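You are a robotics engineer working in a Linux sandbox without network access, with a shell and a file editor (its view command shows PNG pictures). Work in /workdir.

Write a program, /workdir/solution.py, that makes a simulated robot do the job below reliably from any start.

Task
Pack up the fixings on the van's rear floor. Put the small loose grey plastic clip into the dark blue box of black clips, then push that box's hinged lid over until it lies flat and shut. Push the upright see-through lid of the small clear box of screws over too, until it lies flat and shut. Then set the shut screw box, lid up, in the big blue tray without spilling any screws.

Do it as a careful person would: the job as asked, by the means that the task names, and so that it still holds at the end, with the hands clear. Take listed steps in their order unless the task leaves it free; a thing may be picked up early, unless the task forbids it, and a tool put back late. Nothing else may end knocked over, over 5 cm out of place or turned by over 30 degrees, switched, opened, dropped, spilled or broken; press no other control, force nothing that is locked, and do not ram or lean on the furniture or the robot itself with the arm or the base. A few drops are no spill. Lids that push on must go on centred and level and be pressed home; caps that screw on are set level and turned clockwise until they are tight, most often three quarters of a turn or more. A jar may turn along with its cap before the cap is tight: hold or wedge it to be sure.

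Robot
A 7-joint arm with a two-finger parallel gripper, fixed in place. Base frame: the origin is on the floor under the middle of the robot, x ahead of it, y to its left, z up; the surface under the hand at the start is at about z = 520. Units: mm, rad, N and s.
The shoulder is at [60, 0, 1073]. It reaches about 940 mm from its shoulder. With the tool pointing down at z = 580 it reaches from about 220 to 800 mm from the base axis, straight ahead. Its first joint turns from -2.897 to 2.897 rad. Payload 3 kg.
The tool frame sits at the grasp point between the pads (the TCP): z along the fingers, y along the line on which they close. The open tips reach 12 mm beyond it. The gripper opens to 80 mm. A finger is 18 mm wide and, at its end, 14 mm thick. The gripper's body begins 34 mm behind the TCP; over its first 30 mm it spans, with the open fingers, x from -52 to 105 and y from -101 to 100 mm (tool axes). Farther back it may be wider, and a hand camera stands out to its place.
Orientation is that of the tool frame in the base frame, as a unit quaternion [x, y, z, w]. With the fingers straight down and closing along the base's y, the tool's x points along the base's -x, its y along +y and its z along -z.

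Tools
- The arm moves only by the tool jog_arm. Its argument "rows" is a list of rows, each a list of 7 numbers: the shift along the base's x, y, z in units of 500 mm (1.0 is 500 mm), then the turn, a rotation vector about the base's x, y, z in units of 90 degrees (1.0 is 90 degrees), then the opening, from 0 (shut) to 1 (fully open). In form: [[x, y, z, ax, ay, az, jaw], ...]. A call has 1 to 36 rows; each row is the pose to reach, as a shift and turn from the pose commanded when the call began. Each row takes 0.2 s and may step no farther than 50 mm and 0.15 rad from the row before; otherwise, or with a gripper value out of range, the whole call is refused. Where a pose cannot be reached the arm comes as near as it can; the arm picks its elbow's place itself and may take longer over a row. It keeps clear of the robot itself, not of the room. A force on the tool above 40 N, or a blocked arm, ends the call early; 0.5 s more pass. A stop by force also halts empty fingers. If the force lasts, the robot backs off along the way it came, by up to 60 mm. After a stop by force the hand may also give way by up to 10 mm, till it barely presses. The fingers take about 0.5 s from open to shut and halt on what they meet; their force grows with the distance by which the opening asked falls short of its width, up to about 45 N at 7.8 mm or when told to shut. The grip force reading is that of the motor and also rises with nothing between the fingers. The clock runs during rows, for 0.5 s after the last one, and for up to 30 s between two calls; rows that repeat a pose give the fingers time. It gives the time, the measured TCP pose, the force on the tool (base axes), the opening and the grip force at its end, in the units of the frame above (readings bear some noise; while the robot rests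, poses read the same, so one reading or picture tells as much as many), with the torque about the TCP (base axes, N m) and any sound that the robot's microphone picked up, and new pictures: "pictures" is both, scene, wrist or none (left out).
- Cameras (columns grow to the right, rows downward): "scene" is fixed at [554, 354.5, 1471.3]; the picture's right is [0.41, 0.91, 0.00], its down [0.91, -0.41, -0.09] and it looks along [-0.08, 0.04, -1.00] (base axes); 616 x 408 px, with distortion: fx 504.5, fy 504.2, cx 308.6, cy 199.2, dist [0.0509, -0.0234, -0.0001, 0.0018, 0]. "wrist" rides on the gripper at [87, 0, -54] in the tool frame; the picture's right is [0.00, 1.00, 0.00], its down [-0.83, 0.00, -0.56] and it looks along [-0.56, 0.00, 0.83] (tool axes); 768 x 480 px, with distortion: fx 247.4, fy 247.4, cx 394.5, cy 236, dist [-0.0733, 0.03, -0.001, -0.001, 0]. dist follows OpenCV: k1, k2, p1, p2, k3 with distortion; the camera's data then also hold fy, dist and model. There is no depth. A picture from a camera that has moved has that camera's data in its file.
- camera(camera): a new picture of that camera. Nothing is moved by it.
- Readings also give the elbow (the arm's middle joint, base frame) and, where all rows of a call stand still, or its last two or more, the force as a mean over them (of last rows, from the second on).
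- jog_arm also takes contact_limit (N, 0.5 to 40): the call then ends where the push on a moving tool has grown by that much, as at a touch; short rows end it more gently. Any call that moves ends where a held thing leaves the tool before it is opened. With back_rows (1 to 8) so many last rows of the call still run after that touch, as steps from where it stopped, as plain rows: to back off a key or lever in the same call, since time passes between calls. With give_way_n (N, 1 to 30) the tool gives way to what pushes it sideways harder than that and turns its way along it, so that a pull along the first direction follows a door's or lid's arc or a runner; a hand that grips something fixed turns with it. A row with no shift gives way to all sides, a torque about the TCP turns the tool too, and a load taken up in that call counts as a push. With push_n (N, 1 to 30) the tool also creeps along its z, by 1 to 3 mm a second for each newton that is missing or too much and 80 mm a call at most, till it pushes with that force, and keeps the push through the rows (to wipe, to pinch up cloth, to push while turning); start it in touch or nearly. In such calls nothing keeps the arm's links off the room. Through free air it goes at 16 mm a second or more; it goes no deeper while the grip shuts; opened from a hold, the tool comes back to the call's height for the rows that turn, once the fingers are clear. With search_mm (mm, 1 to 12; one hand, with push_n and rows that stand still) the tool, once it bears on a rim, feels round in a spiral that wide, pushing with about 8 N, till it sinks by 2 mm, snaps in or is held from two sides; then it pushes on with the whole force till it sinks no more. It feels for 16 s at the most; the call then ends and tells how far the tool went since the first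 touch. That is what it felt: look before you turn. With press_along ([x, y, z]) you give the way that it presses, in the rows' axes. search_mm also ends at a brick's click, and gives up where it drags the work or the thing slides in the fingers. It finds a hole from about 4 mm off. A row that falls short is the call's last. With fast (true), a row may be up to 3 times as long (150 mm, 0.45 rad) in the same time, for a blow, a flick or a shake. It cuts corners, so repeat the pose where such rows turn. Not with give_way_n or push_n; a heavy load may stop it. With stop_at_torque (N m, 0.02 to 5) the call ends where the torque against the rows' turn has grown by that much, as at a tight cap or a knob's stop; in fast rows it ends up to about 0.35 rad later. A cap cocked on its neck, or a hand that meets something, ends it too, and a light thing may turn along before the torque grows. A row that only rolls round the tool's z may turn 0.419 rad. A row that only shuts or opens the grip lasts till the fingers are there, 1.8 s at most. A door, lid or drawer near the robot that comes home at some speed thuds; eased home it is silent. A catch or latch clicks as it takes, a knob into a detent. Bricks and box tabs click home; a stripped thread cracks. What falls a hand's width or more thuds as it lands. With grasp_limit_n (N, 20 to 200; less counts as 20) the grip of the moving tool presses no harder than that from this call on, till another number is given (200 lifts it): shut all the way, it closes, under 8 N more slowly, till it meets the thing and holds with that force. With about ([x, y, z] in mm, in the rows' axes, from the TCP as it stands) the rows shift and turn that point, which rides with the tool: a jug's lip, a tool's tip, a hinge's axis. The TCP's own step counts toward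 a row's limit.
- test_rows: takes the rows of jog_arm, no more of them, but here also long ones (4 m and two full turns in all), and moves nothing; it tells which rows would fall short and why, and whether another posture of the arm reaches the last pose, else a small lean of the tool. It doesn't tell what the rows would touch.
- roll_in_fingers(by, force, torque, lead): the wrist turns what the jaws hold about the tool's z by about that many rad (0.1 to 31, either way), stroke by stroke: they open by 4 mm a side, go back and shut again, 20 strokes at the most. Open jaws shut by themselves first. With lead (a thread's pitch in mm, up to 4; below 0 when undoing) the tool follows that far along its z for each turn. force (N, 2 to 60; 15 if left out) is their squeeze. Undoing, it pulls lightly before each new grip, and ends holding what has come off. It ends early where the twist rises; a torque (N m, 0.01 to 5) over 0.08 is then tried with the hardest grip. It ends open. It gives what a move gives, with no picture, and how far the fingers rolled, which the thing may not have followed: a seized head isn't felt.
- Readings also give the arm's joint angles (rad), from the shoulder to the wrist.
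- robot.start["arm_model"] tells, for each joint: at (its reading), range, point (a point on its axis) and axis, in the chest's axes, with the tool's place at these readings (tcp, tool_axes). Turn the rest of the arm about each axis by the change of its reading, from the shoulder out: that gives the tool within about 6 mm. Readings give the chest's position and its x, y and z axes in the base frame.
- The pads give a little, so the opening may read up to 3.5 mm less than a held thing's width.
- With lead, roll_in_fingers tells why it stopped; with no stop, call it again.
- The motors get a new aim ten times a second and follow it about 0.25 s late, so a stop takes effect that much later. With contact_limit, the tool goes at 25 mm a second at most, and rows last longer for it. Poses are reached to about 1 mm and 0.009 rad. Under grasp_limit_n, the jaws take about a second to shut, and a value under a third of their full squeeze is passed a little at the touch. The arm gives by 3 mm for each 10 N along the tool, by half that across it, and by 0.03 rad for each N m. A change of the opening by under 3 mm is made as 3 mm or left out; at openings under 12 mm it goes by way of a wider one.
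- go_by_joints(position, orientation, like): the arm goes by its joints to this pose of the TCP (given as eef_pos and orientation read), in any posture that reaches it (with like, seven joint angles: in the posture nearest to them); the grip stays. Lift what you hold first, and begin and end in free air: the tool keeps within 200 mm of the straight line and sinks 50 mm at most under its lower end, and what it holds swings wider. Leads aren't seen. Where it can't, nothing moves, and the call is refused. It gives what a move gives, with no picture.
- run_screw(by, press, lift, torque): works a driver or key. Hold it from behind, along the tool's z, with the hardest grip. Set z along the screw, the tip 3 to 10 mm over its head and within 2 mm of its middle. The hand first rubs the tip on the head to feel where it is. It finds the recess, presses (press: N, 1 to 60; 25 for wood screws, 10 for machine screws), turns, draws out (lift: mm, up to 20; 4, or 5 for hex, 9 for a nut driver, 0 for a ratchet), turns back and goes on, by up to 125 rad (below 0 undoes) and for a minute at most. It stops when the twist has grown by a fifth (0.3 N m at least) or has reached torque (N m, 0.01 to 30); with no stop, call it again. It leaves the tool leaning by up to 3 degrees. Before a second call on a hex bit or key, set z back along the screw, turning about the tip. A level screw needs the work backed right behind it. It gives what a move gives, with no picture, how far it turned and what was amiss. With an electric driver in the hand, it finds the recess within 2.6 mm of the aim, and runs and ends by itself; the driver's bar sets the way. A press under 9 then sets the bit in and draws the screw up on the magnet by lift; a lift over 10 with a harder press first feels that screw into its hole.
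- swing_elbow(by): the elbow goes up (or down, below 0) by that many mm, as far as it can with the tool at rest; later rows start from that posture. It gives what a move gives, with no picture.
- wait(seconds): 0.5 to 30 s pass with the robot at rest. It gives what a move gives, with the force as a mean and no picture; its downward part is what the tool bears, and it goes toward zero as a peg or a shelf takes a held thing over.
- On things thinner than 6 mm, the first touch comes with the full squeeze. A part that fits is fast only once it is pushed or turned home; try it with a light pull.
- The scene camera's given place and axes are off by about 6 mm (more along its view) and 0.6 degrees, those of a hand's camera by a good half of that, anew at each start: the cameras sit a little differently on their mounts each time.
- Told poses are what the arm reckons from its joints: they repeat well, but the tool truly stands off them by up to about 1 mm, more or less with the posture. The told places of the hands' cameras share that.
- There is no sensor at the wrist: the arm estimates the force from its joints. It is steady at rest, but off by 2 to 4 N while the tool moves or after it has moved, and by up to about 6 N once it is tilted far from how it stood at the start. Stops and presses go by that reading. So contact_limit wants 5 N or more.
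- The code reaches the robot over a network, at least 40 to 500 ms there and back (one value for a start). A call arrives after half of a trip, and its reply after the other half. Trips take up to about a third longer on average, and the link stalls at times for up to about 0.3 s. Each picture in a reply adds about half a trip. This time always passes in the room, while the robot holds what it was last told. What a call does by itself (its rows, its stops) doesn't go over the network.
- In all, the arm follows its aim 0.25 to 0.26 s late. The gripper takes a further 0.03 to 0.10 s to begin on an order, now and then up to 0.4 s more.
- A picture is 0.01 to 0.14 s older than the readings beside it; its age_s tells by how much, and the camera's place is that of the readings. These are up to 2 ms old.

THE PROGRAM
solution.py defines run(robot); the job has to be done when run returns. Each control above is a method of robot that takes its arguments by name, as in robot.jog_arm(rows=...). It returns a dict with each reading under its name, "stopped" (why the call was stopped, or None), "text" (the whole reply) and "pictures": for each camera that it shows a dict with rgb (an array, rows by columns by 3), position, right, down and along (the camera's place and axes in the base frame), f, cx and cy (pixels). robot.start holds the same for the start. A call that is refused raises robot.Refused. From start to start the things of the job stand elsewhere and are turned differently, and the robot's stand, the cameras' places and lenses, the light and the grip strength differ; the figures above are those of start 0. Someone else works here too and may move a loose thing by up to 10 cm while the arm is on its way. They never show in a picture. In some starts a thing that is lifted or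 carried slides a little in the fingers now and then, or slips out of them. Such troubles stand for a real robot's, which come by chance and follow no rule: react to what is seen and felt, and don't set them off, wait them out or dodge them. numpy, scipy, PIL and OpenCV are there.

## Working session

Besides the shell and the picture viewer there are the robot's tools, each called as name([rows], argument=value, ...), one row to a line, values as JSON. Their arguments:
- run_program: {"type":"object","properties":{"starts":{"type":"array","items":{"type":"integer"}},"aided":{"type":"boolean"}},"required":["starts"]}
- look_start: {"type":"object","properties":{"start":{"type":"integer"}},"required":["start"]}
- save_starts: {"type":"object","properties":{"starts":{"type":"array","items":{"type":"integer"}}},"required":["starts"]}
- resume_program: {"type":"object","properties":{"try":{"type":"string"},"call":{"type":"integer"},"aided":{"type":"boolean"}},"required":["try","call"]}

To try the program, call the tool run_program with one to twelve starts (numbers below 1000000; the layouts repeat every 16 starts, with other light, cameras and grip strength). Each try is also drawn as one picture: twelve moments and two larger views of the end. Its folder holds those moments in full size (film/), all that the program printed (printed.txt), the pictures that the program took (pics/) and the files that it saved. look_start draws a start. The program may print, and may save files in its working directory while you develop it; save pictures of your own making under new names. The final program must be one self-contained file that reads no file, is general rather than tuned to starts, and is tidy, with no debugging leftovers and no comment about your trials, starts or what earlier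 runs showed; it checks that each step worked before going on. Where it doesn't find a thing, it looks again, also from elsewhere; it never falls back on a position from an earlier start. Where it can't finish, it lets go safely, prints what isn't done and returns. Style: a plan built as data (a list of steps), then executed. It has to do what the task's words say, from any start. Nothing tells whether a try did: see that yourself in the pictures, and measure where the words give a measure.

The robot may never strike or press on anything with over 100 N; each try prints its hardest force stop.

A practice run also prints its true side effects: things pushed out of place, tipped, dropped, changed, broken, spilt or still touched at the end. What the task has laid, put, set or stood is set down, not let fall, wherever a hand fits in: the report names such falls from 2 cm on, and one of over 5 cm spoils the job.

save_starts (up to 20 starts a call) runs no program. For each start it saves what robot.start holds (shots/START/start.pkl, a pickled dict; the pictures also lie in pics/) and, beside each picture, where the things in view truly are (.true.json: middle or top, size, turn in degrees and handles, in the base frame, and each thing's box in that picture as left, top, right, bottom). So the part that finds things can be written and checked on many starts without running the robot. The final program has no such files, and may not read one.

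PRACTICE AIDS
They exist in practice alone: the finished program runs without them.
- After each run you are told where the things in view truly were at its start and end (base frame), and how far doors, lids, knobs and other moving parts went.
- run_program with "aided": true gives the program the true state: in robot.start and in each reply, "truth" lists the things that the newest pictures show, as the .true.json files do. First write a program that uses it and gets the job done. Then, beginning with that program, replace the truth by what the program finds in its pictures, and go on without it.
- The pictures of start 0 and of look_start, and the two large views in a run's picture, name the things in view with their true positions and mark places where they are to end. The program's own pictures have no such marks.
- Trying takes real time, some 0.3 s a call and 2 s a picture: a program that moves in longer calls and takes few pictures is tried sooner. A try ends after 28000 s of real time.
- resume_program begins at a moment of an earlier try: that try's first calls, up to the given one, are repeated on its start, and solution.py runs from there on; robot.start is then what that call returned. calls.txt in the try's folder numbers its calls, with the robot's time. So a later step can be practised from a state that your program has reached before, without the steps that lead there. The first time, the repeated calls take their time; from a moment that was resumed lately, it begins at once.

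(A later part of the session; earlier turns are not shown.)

View /workdir/runs/033_start118/film.png

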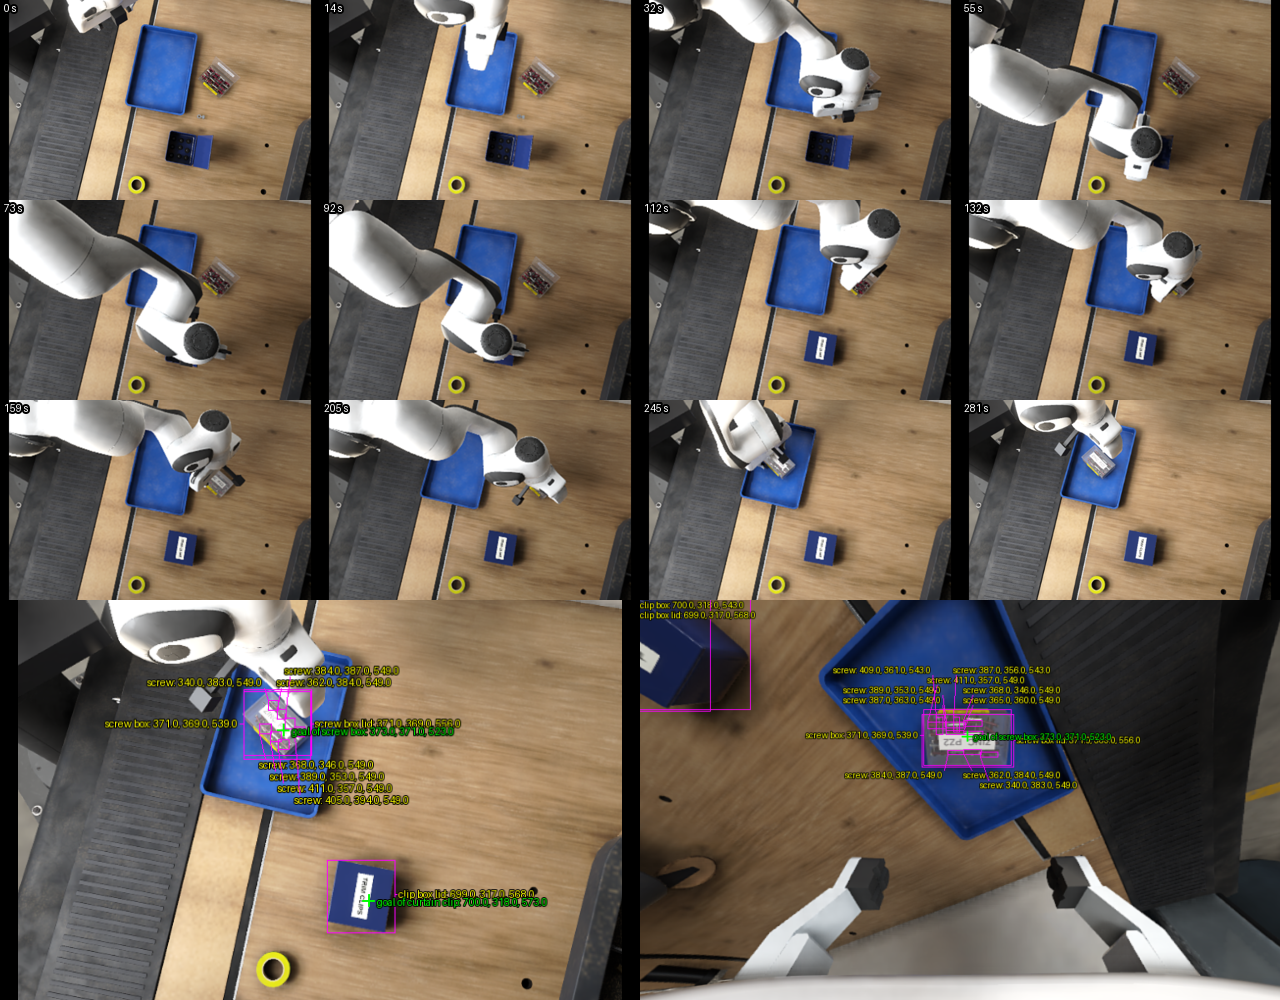

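```bash
cd /workdir; md5sum solution.py; wc -l dev/*.py; cat dev/p6_job.py
```

```text
e3d0bfd37ee7f967977d601e2355742e  solution.py
    31 dev/clipdata.py
    18 dev/clipsum.py
    19 dev/data.py
    62 dev/dbg.py
    13 dev/e1.py
    50 dev/e10.py
    14 dev/e11.py
    91 dev/e2.py
    22 dev/e3.py
    22 dev/e4.py
    72 dev/e5.py
    72 dev/e6.py
   114 dev/e7.py
    39 dev/e8.py
     8 dev/e9.py
     4 dev/ed.py
    21 dev/fake.py
    67 dev/feas.py
    19 dev/geo.py
    40 dev/head.py
    50 dev/head2.py
    16 dev/inbox.py
    33 dev/inboxdata.py
     3 dev/lib.py
    18 dev/lint.py
    14 dev/mont.py
    74 dev/p0_head.py
   109 dev/p1_things.py
   313 dev/p2_vision.py
   168 dev/p3_hand.py
   210 dev/p4_sight.py
   193 dev/p5_moves.py
   342 dev/p6_job.py
    13 dev/rep.py
     6 dev/seg.py
    29 dev/t_agree.py
    30 dev/t_box.py
    18 dev/t_cal.py
    14 dev/t_col.py
    23 dev/t_cov.py
    28 dev/t_find.py
    17 dev/t_floor.py
    16 dev/t_fp.py
    31 dev/t_inbox.py
    23 dev/t_map.py
    16 dev/t_mov.py
    15 dev/t_ov.py
    16 dev/t_ov2.py
     7 dev/t_ov3.py
     5 dev/t_rake.py
    22 dev/t_reach.py
    10 dev/t_see.py
    17 dev/t_see2.py
    36 dev/t_shape.py
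    44 dev/t_shape2.py
    36 dev/t_speck.py
    18 dev/t_spk.py
     9 dev/t_tmp.py
    22 dev/t_upd.py
     1 dev/x_box.py
     2 dev/x_clip.py
    20 dev/x_drop.py
    23 dev/x_grip.py
    18 dev/x_hold.py
     7 dev/x_rake.py
    24 dev/x_tmp.py
  2957 total
# ---------------------------------------------------------------- the job

CLIP_WIDTHS, BOX_WIDTHS, WALL_WIDTHS = (0.8, 31.0), (60.0, 70.0), (0.8, 10.0)
HARDEST_PRESS = 37.0
FAINT_SIGN, PLAIN_SIGN = 0.55, 1.1

# A thing in the fingers: the widths that they may read, the pose that took it, its points in the tool frame.
Hold = namedtuple('Hold', 'thing widths grip load')


class Job:
    """The steps of the job, and the checks that they worked."""

    def __init__(self, robot):
        self.arm = Arm(robot)
        self.scene = Scene(self.arm)
        self.things = {thing.name: thing for thing in (self.scene.clip, *self.scene.boxes)}
        self.latched, self.latch_forces, self.hold = set(), {}, None
        self.missed_yaws, self.clip_was_put, self.clip_box_home = [], False, None

    def from_above(self, options, solids, **load):
        """Choose among options whose poses are reached from straight above their hover."""
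        def gap_of(option):
            return clearance([at_height(option.hover, SAFE_Z), option.hover, *option.path], solids, **load)
        return choose(self.arm, options, gap_of, self.arm.route)

    def approach(self, thing, plan, travel=None):
        """Hover where plan() says, and plan anew until the thing is seen to stand as the plan took it."""
        travel = travel or self.arm.travel
        for _ in range(6):
            option, planned = plan(), thing.state.copy()
            if option is None:
                raise Setback(f'the hand cannot get at the {thing.name}')
            travel(option.hover)
            if not self.scene.spot(thing):
                self.scene.locate(thing)
            if thing.moved_from(planned) < 6 and abs(thing.state[LID] - planned[LID]) < 8:
                shift = np.r_[(thing.state - planned)[:2], np.zeros(5)]
                if min(self.arm.reach_margin(q + shift) for q in option.path) < 0.5:
                    shift[:] = 0
                if np.linalg.norm(self.arm.pose[:3] - option.hover[:3]) > 10:
                    travel(option.hover)
                return [q + shift for q in option.path]
        raise Setback(f'the {thing.name} does not stay where it is')

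    def take(self, thing, widths, force):
        arm = self.arm
        arm.grip(force)
        self.hold = Hold(thing, widths, arm.pose, to_tool(solid_skin(thing.body()), arm.pose))
        self.check_hold()

    def check_hold(self):
        if not self.arm.is_holding(*self.hold.widths):
            raise Setback(f'the {self.hold.thing.name} is not between the fingers')

    def loosen(self, opening):
        """Open the fingers; what they held is taken to lie below them."""
        hold, self.hold = self.hold, None
        hold.thing.state[:2] = from_tool(hold.load, self.arm.pose).mean(axis=0)[:2]
        self.arm.release(opening)

    def carry(self, goal):
        """Take what is held to goal by the lowest way that is clear, if need be turning nearer to the robot."""
        arm, solids, load = self.arm, self.scene.solids(self.hold.thing), self.hold.load
        inward = np.r_[-heading(bearing(arm.pose)), np.zeros(4)]
        for level, detour in product(max(goal[2], arm.pose[2]) + np.arange(0, 170, 5), (0, 30, 60)):
            turning = [np.r_[(arm.pose + detour * inward)[:3], goal[3:]]] if detour else []
            way = [opened(at_height(q, level), arm.width) for q in (arm.pose, *turning, goal)]
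            least = np.clip(clearance(way[:1], solids, load) - 1, 5, 9)
            if clearance(way, solids, load) > least and arm.can_follow([*way, goal]):
                break
        arm.go(*[opened(q, SHUT) for q in (*way, goal)], step=15)
        self.check_hold()

    def find_things(self):
        scene = self.scene
        if scene.tray.state is None:
            scene.find_tray()
        view = scene.look()
        for box in scene.boxes:
            if not scene.search(box, view):
                scene.locate(box)
        _, scene.inside_before = scene.look_into_box()

    def things_are_found(self):
        return all(thing.state is not None for thing in (self.scene.tray, *self.scene.boxes))

    def clip_grasp(self):
        return self.from_above(clip_grasps(self.scene, self.missed_yaws), self.scene.solids_round_clip())

    def clip_drag(self):
        return self.from_above(clip_drags(self.scene), self.scene.solids_round_clip())

    def clip_rake(self):
        scene, box = self.scene, self.scene.clip_box
        points = np.vstack([solid_skin(box.body()), solid_skin(box.lid())])

        def gap_of(option):
            grip, *stroke = option.path
            return clearance(stroke, scene.solids(box), to_tool(points, grip))

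        return choose(self.arm, clip_rakes(scene), gap_of, self.arm.route)

    def drag_clip(self):
        arm = self.arm
        down, end = self.approach(self.scene.clip, self.clip_drag)
        arm.creep(raised(down, 20), raised(down, 11))
        arm.feel_down(down[2])
        arm.creep(raised(arm.pose, -1.5), at_height(end, arm.pose[2] - 2))
        arm.go(raised(arm.pose, 30), step=15)

    def move_clip_box(self, plan):
        """Take the clip box by a wall, draw it through the plan's further poses, and set it down in its place."""
        arm, box = self.arm, self.scene.clip_box
        grip, *stroke = self.approach(box, plan)
        if self.clip_box_home is None:
            self.clip_box_home = box.state.copy()
        arm.creep(grip)
        self.take(box, WALL_WIDTHS, 45)
        home = moved_with(arm.pose, box, *box.frame(state=self.clip_box_home))
        arm.go(raised(arm.pose, RAKE_LIFT), step=6)
        if stroke:
            self.carry(stroke[0])
            arm.creep(*(opened(q, SHUT) for q in stroke[1:]))
        self.carry(raised(home, RAKE_LIFT))
        arm.feel_down(home[2])
        self.loosen(grip[OPENING])
        box.state = self.clip_box_home.copy()
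        arm.go(raised(arm.pose, 35), step=12)

    def restore_clip_box(self):
        """See that the clip box stands in its place again after raking, and note how its inside looks now."""
        scene, box = self.scene, self.scene.clip_box
        for _ in range(3):
            scene.locate(box)
            if box.moved_from(self.clip_box_home) < 20:
                self.clip_box_home, scene.inside_before = None, scene.look_into_box()[1]
                return
            self.move_clip_box(lambda: self.from_above(wall_grips(scene), scene.solids(box)))
        raise Setback('the clip box is not back in its place')

    def fetch_clip(self):
        """Draw a clip that cannot be gripped to where it can: by a fingertip, or else with the clip box as a rake."""
        for attempt in range(4):
            if self.clip_grasp():
                return
            if (attempt > 1 or not self.clip_drag()) and self.clip_rake():
                self.move_clip_box(self.clip_rake)
                self.restore_clip_box()
            else:
                self.drag_clip()
            self.scene.locate(self.scene.clip)

    def pick_clip(self):
        arm, scene = self.arm, self.scene
        grip = self.approach(scene.clip, self.clip_grasp)[0]
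        self.missed_yaws.append(grip[YAW])
        arm.creep(raised(grip, 20), raised(grip, 7))
        if arm.feel_down(grip[2]) > 3:
            raise Setback('a finger came down on something')
        self.take(scene.clip, CLIP_WIDTHS, 20)
        arm.go(raised(arm.pose, 12), step=6)
        self.check_hold()
        self.missed_yaws.clear()

    def stow_clip(self):
        arm, scene, box = self.arm, self.scene, self.scene.clip_box
        if self.clip_box_home is not None:
            self.restore_clip_box()
        elif scene.clip.state is not None and self.clip_is_in_box():
            return
        scene.locate(scene.clip)
        self.fetch_clip()
        self.pick_clip()
        low, = self.approach(box, lambda: self.from_above(clip_releases(scene), scene.solids(box) + box.walls(3)
                                                          + [box.lid()]), self.carry)
        arm.creep(opened(low, SHUT))
        self.check_hold()
        self.loosen(low[OPENING])
        self.clip_was_put = True
        arm.go(raised(arm.pose, 40), step=15)

    def clip_is_in_box(self):
        """It shows there plainly; or it was let go there or shows there faintly, and shows nowhere else."""
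        scene = self.scene
        view, inside = scene.look_into_box()
        sign = scene.sign_of_clip(inside)
        if sign > PLAIN_SIGN:
            return True
        if self.clip_was_put and not scene.spot_clip(view, scene.clip_box.state[:3], 200):
            return True
        self.clip_was_put = False
        return sign > FAINT_SIGN and not scene.seek_clip()

    def sweep_lid(self, box):
        arm, scene = self.arm, self.scene

        def gap_of(option):
            down = clearance([at_height(option.hover, SAFE_Z), option.path[0]], scene.solids())
            return down if down < 1 else min(down, clearance(option.path, scene.solids(box) + [box.body()]))

        path = self.approach(box, lambda: choose(arm, lid_sweeps(scene, box), gap_of, arm.route))
        arm.creep(*path)
        box.state[LID] = 5
        arm.go(raised(arm.pose, 40), step=20)

    def press_lid(self, box):
        """Press till the latch clicks. With no click, the height at which the lid is felt tells if it is home."""
        arm, scene = self.arm, self.scene
        down, = self.approach(box, lambda: self.from_above(lid_presses(scene, box), scene.solids(box)))
        if box.state[LID] > 25:
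            raise Setback(f'the lid of the {box.name} still stands open')
        clicks, enough = arm.clicks, self.latch_forces.pop(box.name, HARDEST_PRESS)
        arm.creep(raised(down, 22), raised(down, 9))
        unloaded, push = arm.force[2], 0
        arm.feel_down(down[2] + 3)
        while arm.clicks == clicks and (push := arm.force[2] - unloaded) < enough and arm.pose[2] > down[2] - 12:
            if not arm.move(raised(arm.pose, -1.5)):
                break
        if arm.clicks > clicks:
            home, enough = True, np.clip(push + 12, 20, HARDEST_PRESS)
        else:
            arm.move(raised(arm.pose, 35), step=10)
            arm.creep(raised(down, 8))
            home = abs(arm.feel_down(down[2])) < 1.8
        if home:
            self.latched.add(box.name)
            self.latch_forces[box.name], box.state[LID] = enough, 0
        arm.go(raised(arm.pose, 45), step=15)

    def shut_lid(self, box):
        self.latched.discard(box.name)
        self.scene.locate(box)
        if box.state[LID] > 15:
            self.sweep_lid(box)
        self.press_lid(box)

    def looks_shut(self, box):
        return box.name in self.latched and box.state[LID] < LID_SHUT

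    def lid_is_shut(self, box):
        self.scene.locate(box)
        return self.looks_shut(box)

    def pick_box(self, box):
        arm, scene = self.arm, self.scene

        def gap_of(option):
            grip = option.path[-1]
            gap = clearance([at_height(option.hover, SAFE_Z), option.hover, grip], scene.solids(box))
            return min(gap, distance(from_tool(BODY_SKIN, grip), [box.body(), box.lid()]))

        arm.creep(*self.approach(box, lambda: choose(arm, box_grasps(scene), gap_of, arm.route)))
        self.take(box, BOX_WIDTHS, 40)

    def move_to_tray(self, box):
        arm, scene = self.arm, self.scene
        self.pick_box(box)
        option = self.from_above(box_set_downs(scene), scene.solids(box), load=self.hold.load)
        if option is None:
            raise Setback(f'there is no free way for the {box.name} to the tray')
        self.carry(option.hover)
        if arm.feel_down(option.path[0][2]) > 20:
            raise Setback(f'the {box.name} met something on its way down')
        self.check_hold()
        self.loosen(WIDE)
        arm.go(raised(arm.pose, 50), step=12)

    def set_in_tray(self, box):
        """A grip or a fall may ease the lid, so it is pressed home again whenever the box has come to stand level."""
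        self.scene.locate(self.scene.tray)
        self.scene.locate(box)
        if not box.leans() and not self.looks_shut(box):
            self.shut_lid(box)
            if not self.lid_is_shut(box):
                raise Setback(f'the lid of the {box.name} is not shut')
        if not self.stands_in_tray(box):
            self.move_to_tray(box)
            self.shut_lid(box)

    def stands_in_tray(self, box):
        return not box.leans() and self.scene.tray.holds(solid_corners(box.body()), margin=1)

    def is_in_tray(self, box):
        return self.lid_is_shut(box) and self.stands_in_tray(box)

    def clear_hand(self):
        self.arm.go(opened(at_height(self.arm.pose, SAFE_Z + 60), WIDE))

    def hand_is_clear(self):
        return clearance([self.arm.pose], self.scene.solids()) > 50

    def let_go(self):
        """Put back whatever is still held, and draw the hand up. A box that fell may have sprung its lid."""
        arm, hold = self.arm, self.hold
        if hold:
            arm.move(arm.pose)
            with suppress(Setback):
                self.check_hold()
                if np.linalg.norm((arm.pose - hold.grip)[:2]) > 10:
                    self.carry(raised(hold.grip, 10))
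            if arm.is_holding():
                arm.feel_down(hold.grip[2])
            self.loosen(min(WIDE, arm.width + 14))
            self.latched.discard(hold.thing.name)
        arm.move(at_height(arm.pose, max(arm.pose[2], SAFE_Z)), step=15)


Step = namedtuple('Step', 'text act check things tries')

PLAN = [
    Step('find the tray and the boxes', Job.find_things, Job.things_are_found, (), 2),
    Step('put the clip into the clip box', Job.stow_clip, Job.clip_is_in_box, (), 8),
    Step("shut the clip box's lid", Job.shut_lid, Job.lid_is_shut, ('clip box',), 4),
    Step("shut the screw box's lid", Job.shut_lid, Job.lid_is_shut, ('screw box',), 4),
    Step('set the screw box in the tray', Job.set_in_tray, Job.is_in_tray, ('screw box',), 6),
    Step('take the hand away', Job.clear_hand, Job.hand_is_clear, (), 2),
]


def carry_out(job, step):
    """Try the step until its check passes; returns whether it did."""
    things = [job.things[name] for name in step.things]
    for _ in range(step.tries):
        try:
            step.act(job, *things)
            if step.check(job, *things):
                return True
            raise Setback('the check failed')
        except (Setback, job.arm.robot.Refused) as why:
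            print(f'Setback at "{step.text}": {why}')
            job.let_go()
    return False


def run(robot):
    job = Job(robot)
    for number, step in enumerate(PLAN):
        if not carry_out(job, step):
            print('Not done: ' + '; '.join(left.text for left in PLAN[number:]))
            return
        print(f'Done: {step.text}')
```

```bash
cd /workdir; cat dev/p0_head.py dev/p1_things.py dev/p3_hand.py
```

```text
"""Pack up the fixings on the van's floor.

The things are found by fitting their known shapes to pictures of the wrist camera. Each
move near them is chosen among many candidates by the arm's reach and the hand's clearance.
Units are mm, degrees and N, in the base frame unless said otherwise.
"""
import copy
import heapq
from collections import namedtuple
from contextlib import suppress
from itertools import product

import cv2
import numpy as np
from scipy.ndimage import gaussian_filter, map_coordinates, maximum_filter, median_filter
from scipy.optimize import least_squares
from scipy.spatial.transform import Rotation

FLOOR = 520.0
UP = np.array([0.0, 0.0, 1.0])


class Setback(Exception):
    """A step did not go as planned."""


def heading(yaw):
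    """The level unit vector that points this way."""
    return np.array([np.cos(np.radians(yaw)), np.sin(np.radians(yaw)), 0.0])


def bearing(way):
    return np.degrees(np.arctan2(way[1], way[0]))


def wrap(angle):
    return (angle + 180.0) % 360.0 - 180.0


def turned(yaw, lean=(0.0, 0.0)):
    """The turn by yaw about the vertical, followed by a swing of 'down' toward lean."""
    angle = np.radians(np.hypot(*lean))
    x, y = np.array([lean[1], -lean[0]]) / max(np.hypot(*lean), 1e-9)
    cross = np.array([[0, 0, y], [0, 0, -x], [-y, x, 0]])
    swing = np.eye(3) + np.sin(angle) * cross + (1 - np.cos(angle)) * cross @ cross
    c, s = np.cos(np.radians(yaw)), np.sin(np.radians(yaw))
    return swing @ [[c, -s, 0], [s, c, 0], [0, 0, 1]]


def yaw_and_lean(axes):
    """The inverse of turned."""
    down = -axes[:, 2]
    size = np.hypot(*down[:2])
    lean = down[:2] / max(size, 1e-9) * np.degrees(np.arctan2(size, -down[2]))
    return bearing(turned(0, lean).T @ axes[:, 0]), lean


def corners(xs, ys, zs):
    return np.array(list(product(xs, ys, zs)), float)


def skin(low, high, spacing):
    """Points all over a block's faces."""
    points = corners(*(np.linspace(a, b, int(np.ceil(abs(b - a) / spacing)) + 1) for a, b in zip(low, high)))
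    return points[(np.isclose(points, low) | np.isclose(points, high)).any(axis=1)]


def rounded(length, width, radius, z):
    """Points round a level rectangle with rounded corners."""
    return np.array([heading(a) * radius + [sx * (length / 2 - radius), sy * (width / 2 - radius), z]
                     for sx, sy, first in ((1, 1, 0), (-1, 1, 90), (-1, -1, 180), (1, -1, 270))
                     for a in range(first, first + 91, 30)])


# ---------------------------------------------------------------- the things

# A convex piece with a visible outline. A label shows only to the sides named in faces.
Part = namedtuple('Part', 'points colour on_lid faces', defaults=(False, ()))
# A block that the hand must keep off.
Solid = namedtuple('Solid', 'centre axes half')
YAW, LID = 3, 6
TRAY_FLOOR = 3.5    # the thickness of the tray's bottom


class Thing:
    """A thing of known shape. A box's own x runs along its hinge, its y toward the hinge.

    state: x, y, z of the middle of its foot, yaw, lean (2) and the lid's angle.
    """

    def __init__(self, name, size, parts=(), hinge=None, lid_length=0.0, lid_angles=(0,)):
        self.name, self.size, self.parts = name, np.array(size, float), parts
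        self.hinge, self.lid_length, self.lid_angles = hinge, lid_length, lid_angles
        self.state = None

    def frame(self, on_lid=False, state=None):
        """Axes and origin of the body, or of the lid, which lies along -y from its hinge."""
        state = self.state if state is None else state
        axes, origin = turned(state[YAW], state[4:6]), state[:3]
        if not on_lid:
            return axes, origin
        c, s = np.cos(np.radians(state[LID])), np.sin(np.radians(state[LID]))
        return axes @ [[1, 0, 0], [0, c, s], [0, -s, c]], origin + axes @ self.hinge

    def to_base(self, points, on_lid=False, state=None):
        axes, origin = self.frame(on_lid, state)
        return np.asarray(points, float) @ axes.T + origin

    def holds(self, points, margin=0.0):
        """Whether all the points lie over the thing's foot, margin within its edge."""
        axes, origin = self.frame()
        return bool((np.abs((points - origin) @ axes[:, :2]) < self.size[:2] / 2 - margin).all())

    def body(self, state=None):
        return Solid(self.to_base(UP * self.size[2] / 2, state=state), self.frame(state=state)[0], self.size / 2)

    def lid(self):
        return Solid(self.to_base([0, -self.lid_length / 2, 0.7], on_lid=True), self.frame(on_lid=True)[0],
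                     np.array([self.size[0] / 2, self.lid_length / 2, 1.5]))

    def walls(self, thickness):
        x, y, z = self.size / 2
        t = thickness / 2
        blocks = [((s * (x - t), 0, z), (t, y, z)) for s in (-1, 1)]
        blocks += [((0, s * (y - t), z), (x, t, z)) for s in (-1, 1)]
        return [Solid(self.to_base(centre), self.frame()[0], np.array(half)) for centre, half in blocks]

    def leans(self):
        return bool(self.state[4:6].any())

    def moved_from(self, state):
        """How far the body's corners stand from where they would in that state."""
        return np.linalg.norm(solid_corners(self.body()) - solid_corners(self.body(state)), axis=1).max()


def solid_corners(solid):
    return corners(*np.outer(solid.half, (-1, 1))) @ solid.axes.T + solid.centre


def solid_skin(solid):
    return skin(-solid.half, solid.half, 8) @ solid.axes.T + solid.centre


def distance(points, solids):
    """The least distance from the points to the solids."""
    least = np.inf
    for solid in solids:
        own = solid.axes.T @ points.T - (solid.centre @ solid.axes)[:, None]
        least = min(least, (np.maximum(np.abs(own) - solid.half[:, None], 0) ** 2).sum(axis=0).min())
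    return np.sqrt(least)


def make_tray():
    shell = np.vstack([rounded(306, 206, 12, 30), rounded(306, 206, 12, 28), rounded(298, 198, 10, 0.5)])
    return Thing('tray', (306, 206, 30), [Part(shell, 'blue')])


def make_clip_box():
    shell = np.vstack([rounded(99.5, 91, 7, 45.5), rounded(98, 87, 7, 1)])
    lid = corners((-49.5, 49.5), (-94.7, 0), (0, 1.5))
    return Thing('clip box', (100, 91, 46), [Part(shell, 'blue'), Part(lid, 'blue', on_lid=True)],
                 hinge=np.array([0, 45.7, 47.2]), lid_length=94.5, lid_angles=(110, 75, 40, 0))


def make_screw_box():
    front_label = Part(corners((-27.2, 35), (-33.5,), (4, 28.5)), 'yellow', faces=[(0, -1, 0)])
    lid_label = Part(corners((-35, 35), (-45, -24.8), (1.5,)), 'white', on_lid=True, faces=[UP, -UP])
    return Thing('screw box', (104, 66, 30), [front_label, lid_label],
                 hinge=np.array([0, 34.3, 31.0]), lid_length=68.0, lid_angles=(135, 90, 45, 0))


def make_clip():
    """Its own x runs from its ring to its block."""
    return Thing('clip', (26, 14, 6))


def clip_covers(x, y):
    ring = np.abs(np.hypot(x + 6, y) - 5.2) < 1.8
    neck = (np.abs(x - 3) < 3) & (np.abs(y) < 2)
    block = (np.abs(x - 9) < 4) & (np.abs(y) < 6)
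    return ring | neck | block


# ---------------------------------------------------------------- the hand and the arm

# Measures of the hand, in the tool frame.
CAMERA_PLACE = np.array([87.0, 0.0, -54.0])
CAMERA_AXES = np.array([[0, -0.826, -0.563], [1, 0, 0], [0, -0.563, 0.826]])
TIP, PAD, FINGER = 12.3, 9.5, 14.0    # a finger's end, half its width, its thickness
BODY_BLOCKS = [((-21, -101, -70), (21, 101, -34)), ((-31, -103, -128), (31, 103, -70)),
               ((-53, -18, -90), (-29, 18, -45)), ((73, -15, -84), (106, 15, -47)),
               ((25, -10, -95), (80, 10, -68)), ((-45, -45, -200), (45, 45, -128))]
WIDE, SHUT = 80.0, 0.0
OPENING = 6
SAFE_Z = FLOOR + 175    # at this height of the TCP the hand clears the open lids
UPRIGHT_REACH = 720.0    # how far from the shoulder the upright hand gets to the floor
TURN_RANGE = (-100, 195)    # the wrist's range of yaw, counted from straight outward


def finger_blocks(opening):
    blocks = [((-PAD, 0, -12), (PAD, FINGER, TIP)), ((-10.5, 5, -34), (10.5, 26, -12))]
    return [(np.array(block) + [0, opening / 2, 0]) * [1, side, 1] for block in blocks for side in (-1, 1)]


BODY_SKIN = np.vstack([skin(*block, 8) for block in BODY_BLOCKS])
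FINGER_SKIN = np.vstack([skin(*block, 5) for block in finger_blocks(0)[1::2]])


def pose(place, yaw, lean=(0.0, 0.0), opening=WIDE):
    """A pose of the hand. Its fingers point down, swung toward lean; its camera looks along yaw."""
    least = bearing(place) + sum(TURN_RANGE) / 2 - 180
    return np.array([*place, least + (yaw - least) % 360, *lean[:2], opening], float)


def tool_axes(yaw, lean):
    return turned(yaw, lean[:2]) * [-1, 1, -1]


def from_tool(points, q):
    return np.asarray(points) @ tool_axes(q[YAW], q[4:6]).T + q[:3]


def to_tool(points, q):
    return (points - q[:3]) @ tool_axes(q[YAW], q[4:6])


def at_height(q, z):
    return np.array([*q[:2], z, *q[3:]])


def raised(q, by):
    return at_height(q, q[2] + by)


def opened(q, opening):
    return np.array([*q[:OPENING], opening])


def along(path, step, turn):
    """Poses along the path, after its first, no more than step and turn apart."""
    poses = []
    for a, b in zip(path, path[1:]):
        count = np.ceil(max(1, np.linalg.norm((b - a)[:3]) / step, np.linalg.norm((b - a)[3:6]) / turn))
        poses += list(np.linspace(a, b, int(count) + 1)[1:])
    return poses


def clearance(path, solids, load=np.zeros((0, 3))):
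    """How near the hand, with the points of its load, comes to the solids along the path."""
    gap = np.inf
    for q in sorted([path[0], *along(path, 14, 8)], key=lambda q: q[2]):
        finger = FINGER_SKIN + [0, q[OPENING] / 2, 0]
        body = from_tool(BODY_SKIN, q)
        points = np.vstack([from_tool(np.vstack([finger, finger * [1, -1, 1], load]), q), body[body[:, 2] < SAFE_Z]])
        gap = min(gap, body[:, 2].min() - FLOOR - 15, distance(points, solids))
        if gap < 1:
            break
    return gap


class Arm:
    """The robot's arm, moved by poses in the base frame."""

    def __init__(self, robot):
        self.robot = robot
        self.shoulder = np.array(robot.start['chest position']) + [60, 0, 0]
        self.opening, self.gripping, self.clicks = WIDE, False, 0
        self.note(robot.start)

    def note(self, reading):
        self.reading = reading
        self.width, self.force = reading['grip_width'], np.array(reading['ft_force'])
        self.clicks += 'click' in str(reading.get('heard'))
        self.gripping &= 'left the tool' not in str(reading.get('stopped'))
        axes = Rotation.from_quat(reading['orientation']).as_matrix()
        self.pose = pose(reading['eef_pos'], *yaw_and_lean(axes * [-1, 1, -1]), self.opening)

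    def reach_margin(self, q):
        """By how much the arm's links could stretch beyond this pose."""
        if not TURN_RANGE[0] <= q[YAW] - bearing(q[:3] - self.shoulder) <= TURN_RANGE[1]:
            return -np.inf
        fingers = tool_axes(q[YAW], q[4:6])[:, 2]
        flange = q[:3] - 207 * fingers - self.shoulder
        aside = (flange @ fingers) * fingers - flange
        wrist = flange + 88 * aside / np.linalg.norm(aside)
        out, down = np.hypot(*wrist[:2]), -wrist[2]
        dip = min(0.4125, np.arctan2(down, out))
        return 392.8 - np.hypot(out - 326.6 * np.cos(dip), down - 326.6 * np.sin(dip))

    def rows(self, origin, poses):
        back = tool_axes(origin[YAW], origin[4:6]).T
        turns = Rotation.from_matrix([tool_axes(q[YAW], q[4:6]) @ back for q in poses]).as_rotvec(degrees=True)
        return [np.r_[(q - origin)[:3] / 500, turn / 90, np.clip(q[OPENING] / WIDE, 0, 1)].tolist()
                for q, turn in zip(poses, turns)]

    def can_follow(self, path):
        poses = along([self.pose, *path], 300, 45)
        return 'every row is in reach' in self.robot.test_rows(rows=self.rows(self.pose, poses))['text']

    def move(self, *path, step=40.0, **options):
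        """Move through the poses of the path; returns whether it got to the end with no stop."""
        poses = [self.pose, *along([self.pose, *path], step, 7.5)]
        for first in range(0, len(poses) - 1, 22):
            origin, *part = poses[first:first + 23]
            self.opening = part[-1][OPENING]
            self.note(self.robot.jog_arm(rows=self.rows(origin, part), **options))
            if self.reading['stopped']:
                return False
        return True

    def go(self, *path, **options):
        if not self.move(*path, **options):
            raise Setback(f"the arm was stopped ({self.reading['stopped']})")

    def creep(self, *path):
        """Move slowly, and not on against anything firm."""
        self.go(*path, step=4.0, contact_limit=12)

    def route(self, goal):
        """The way to goal over the top of everything."""
        level = max(SAFE_Z, min(self.pose[2], goal[2]))
        return [at_height(q, max(level, q[2])) for q in (self.pose, goal)] + [goal]

    def travel(self, goal):
        if np.linalg.norm((goal - self.pose)[:6]) > 2 or goal[OPENING] != self.opening:
            self.go(*self.route(goal))
        if not self.gripping and abs(self.width - self.opening) > 4:
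            self.move(self.pose)

    def grip(self, force):
        self.gripping = True
        self.move(*[opened(self.pose, SHUT)] * 4, grasp_limit_n=force)

    def release(self, opening):
        self.gripping = False
        self.move(*[opened(self.pose, opening)] * 4)

    def feel_down(self, expected):
        """Sink to a touch, which is expected at this height; returns how far above that it came."""
        for _ in range(5):
            before = self.pose[2]
            if self.move(at_height(self.pose, expected - 6), step=1.0, contact_limit=5):
                break
            if self.pose[2] < expected + 1.5 or before - self.pose[2] < 1.0:
                break
        return self.pose[2] - expected

    def is_holding(self, least=0.8, most=WIDE):
        return self.gripping and least < self.width < most
```

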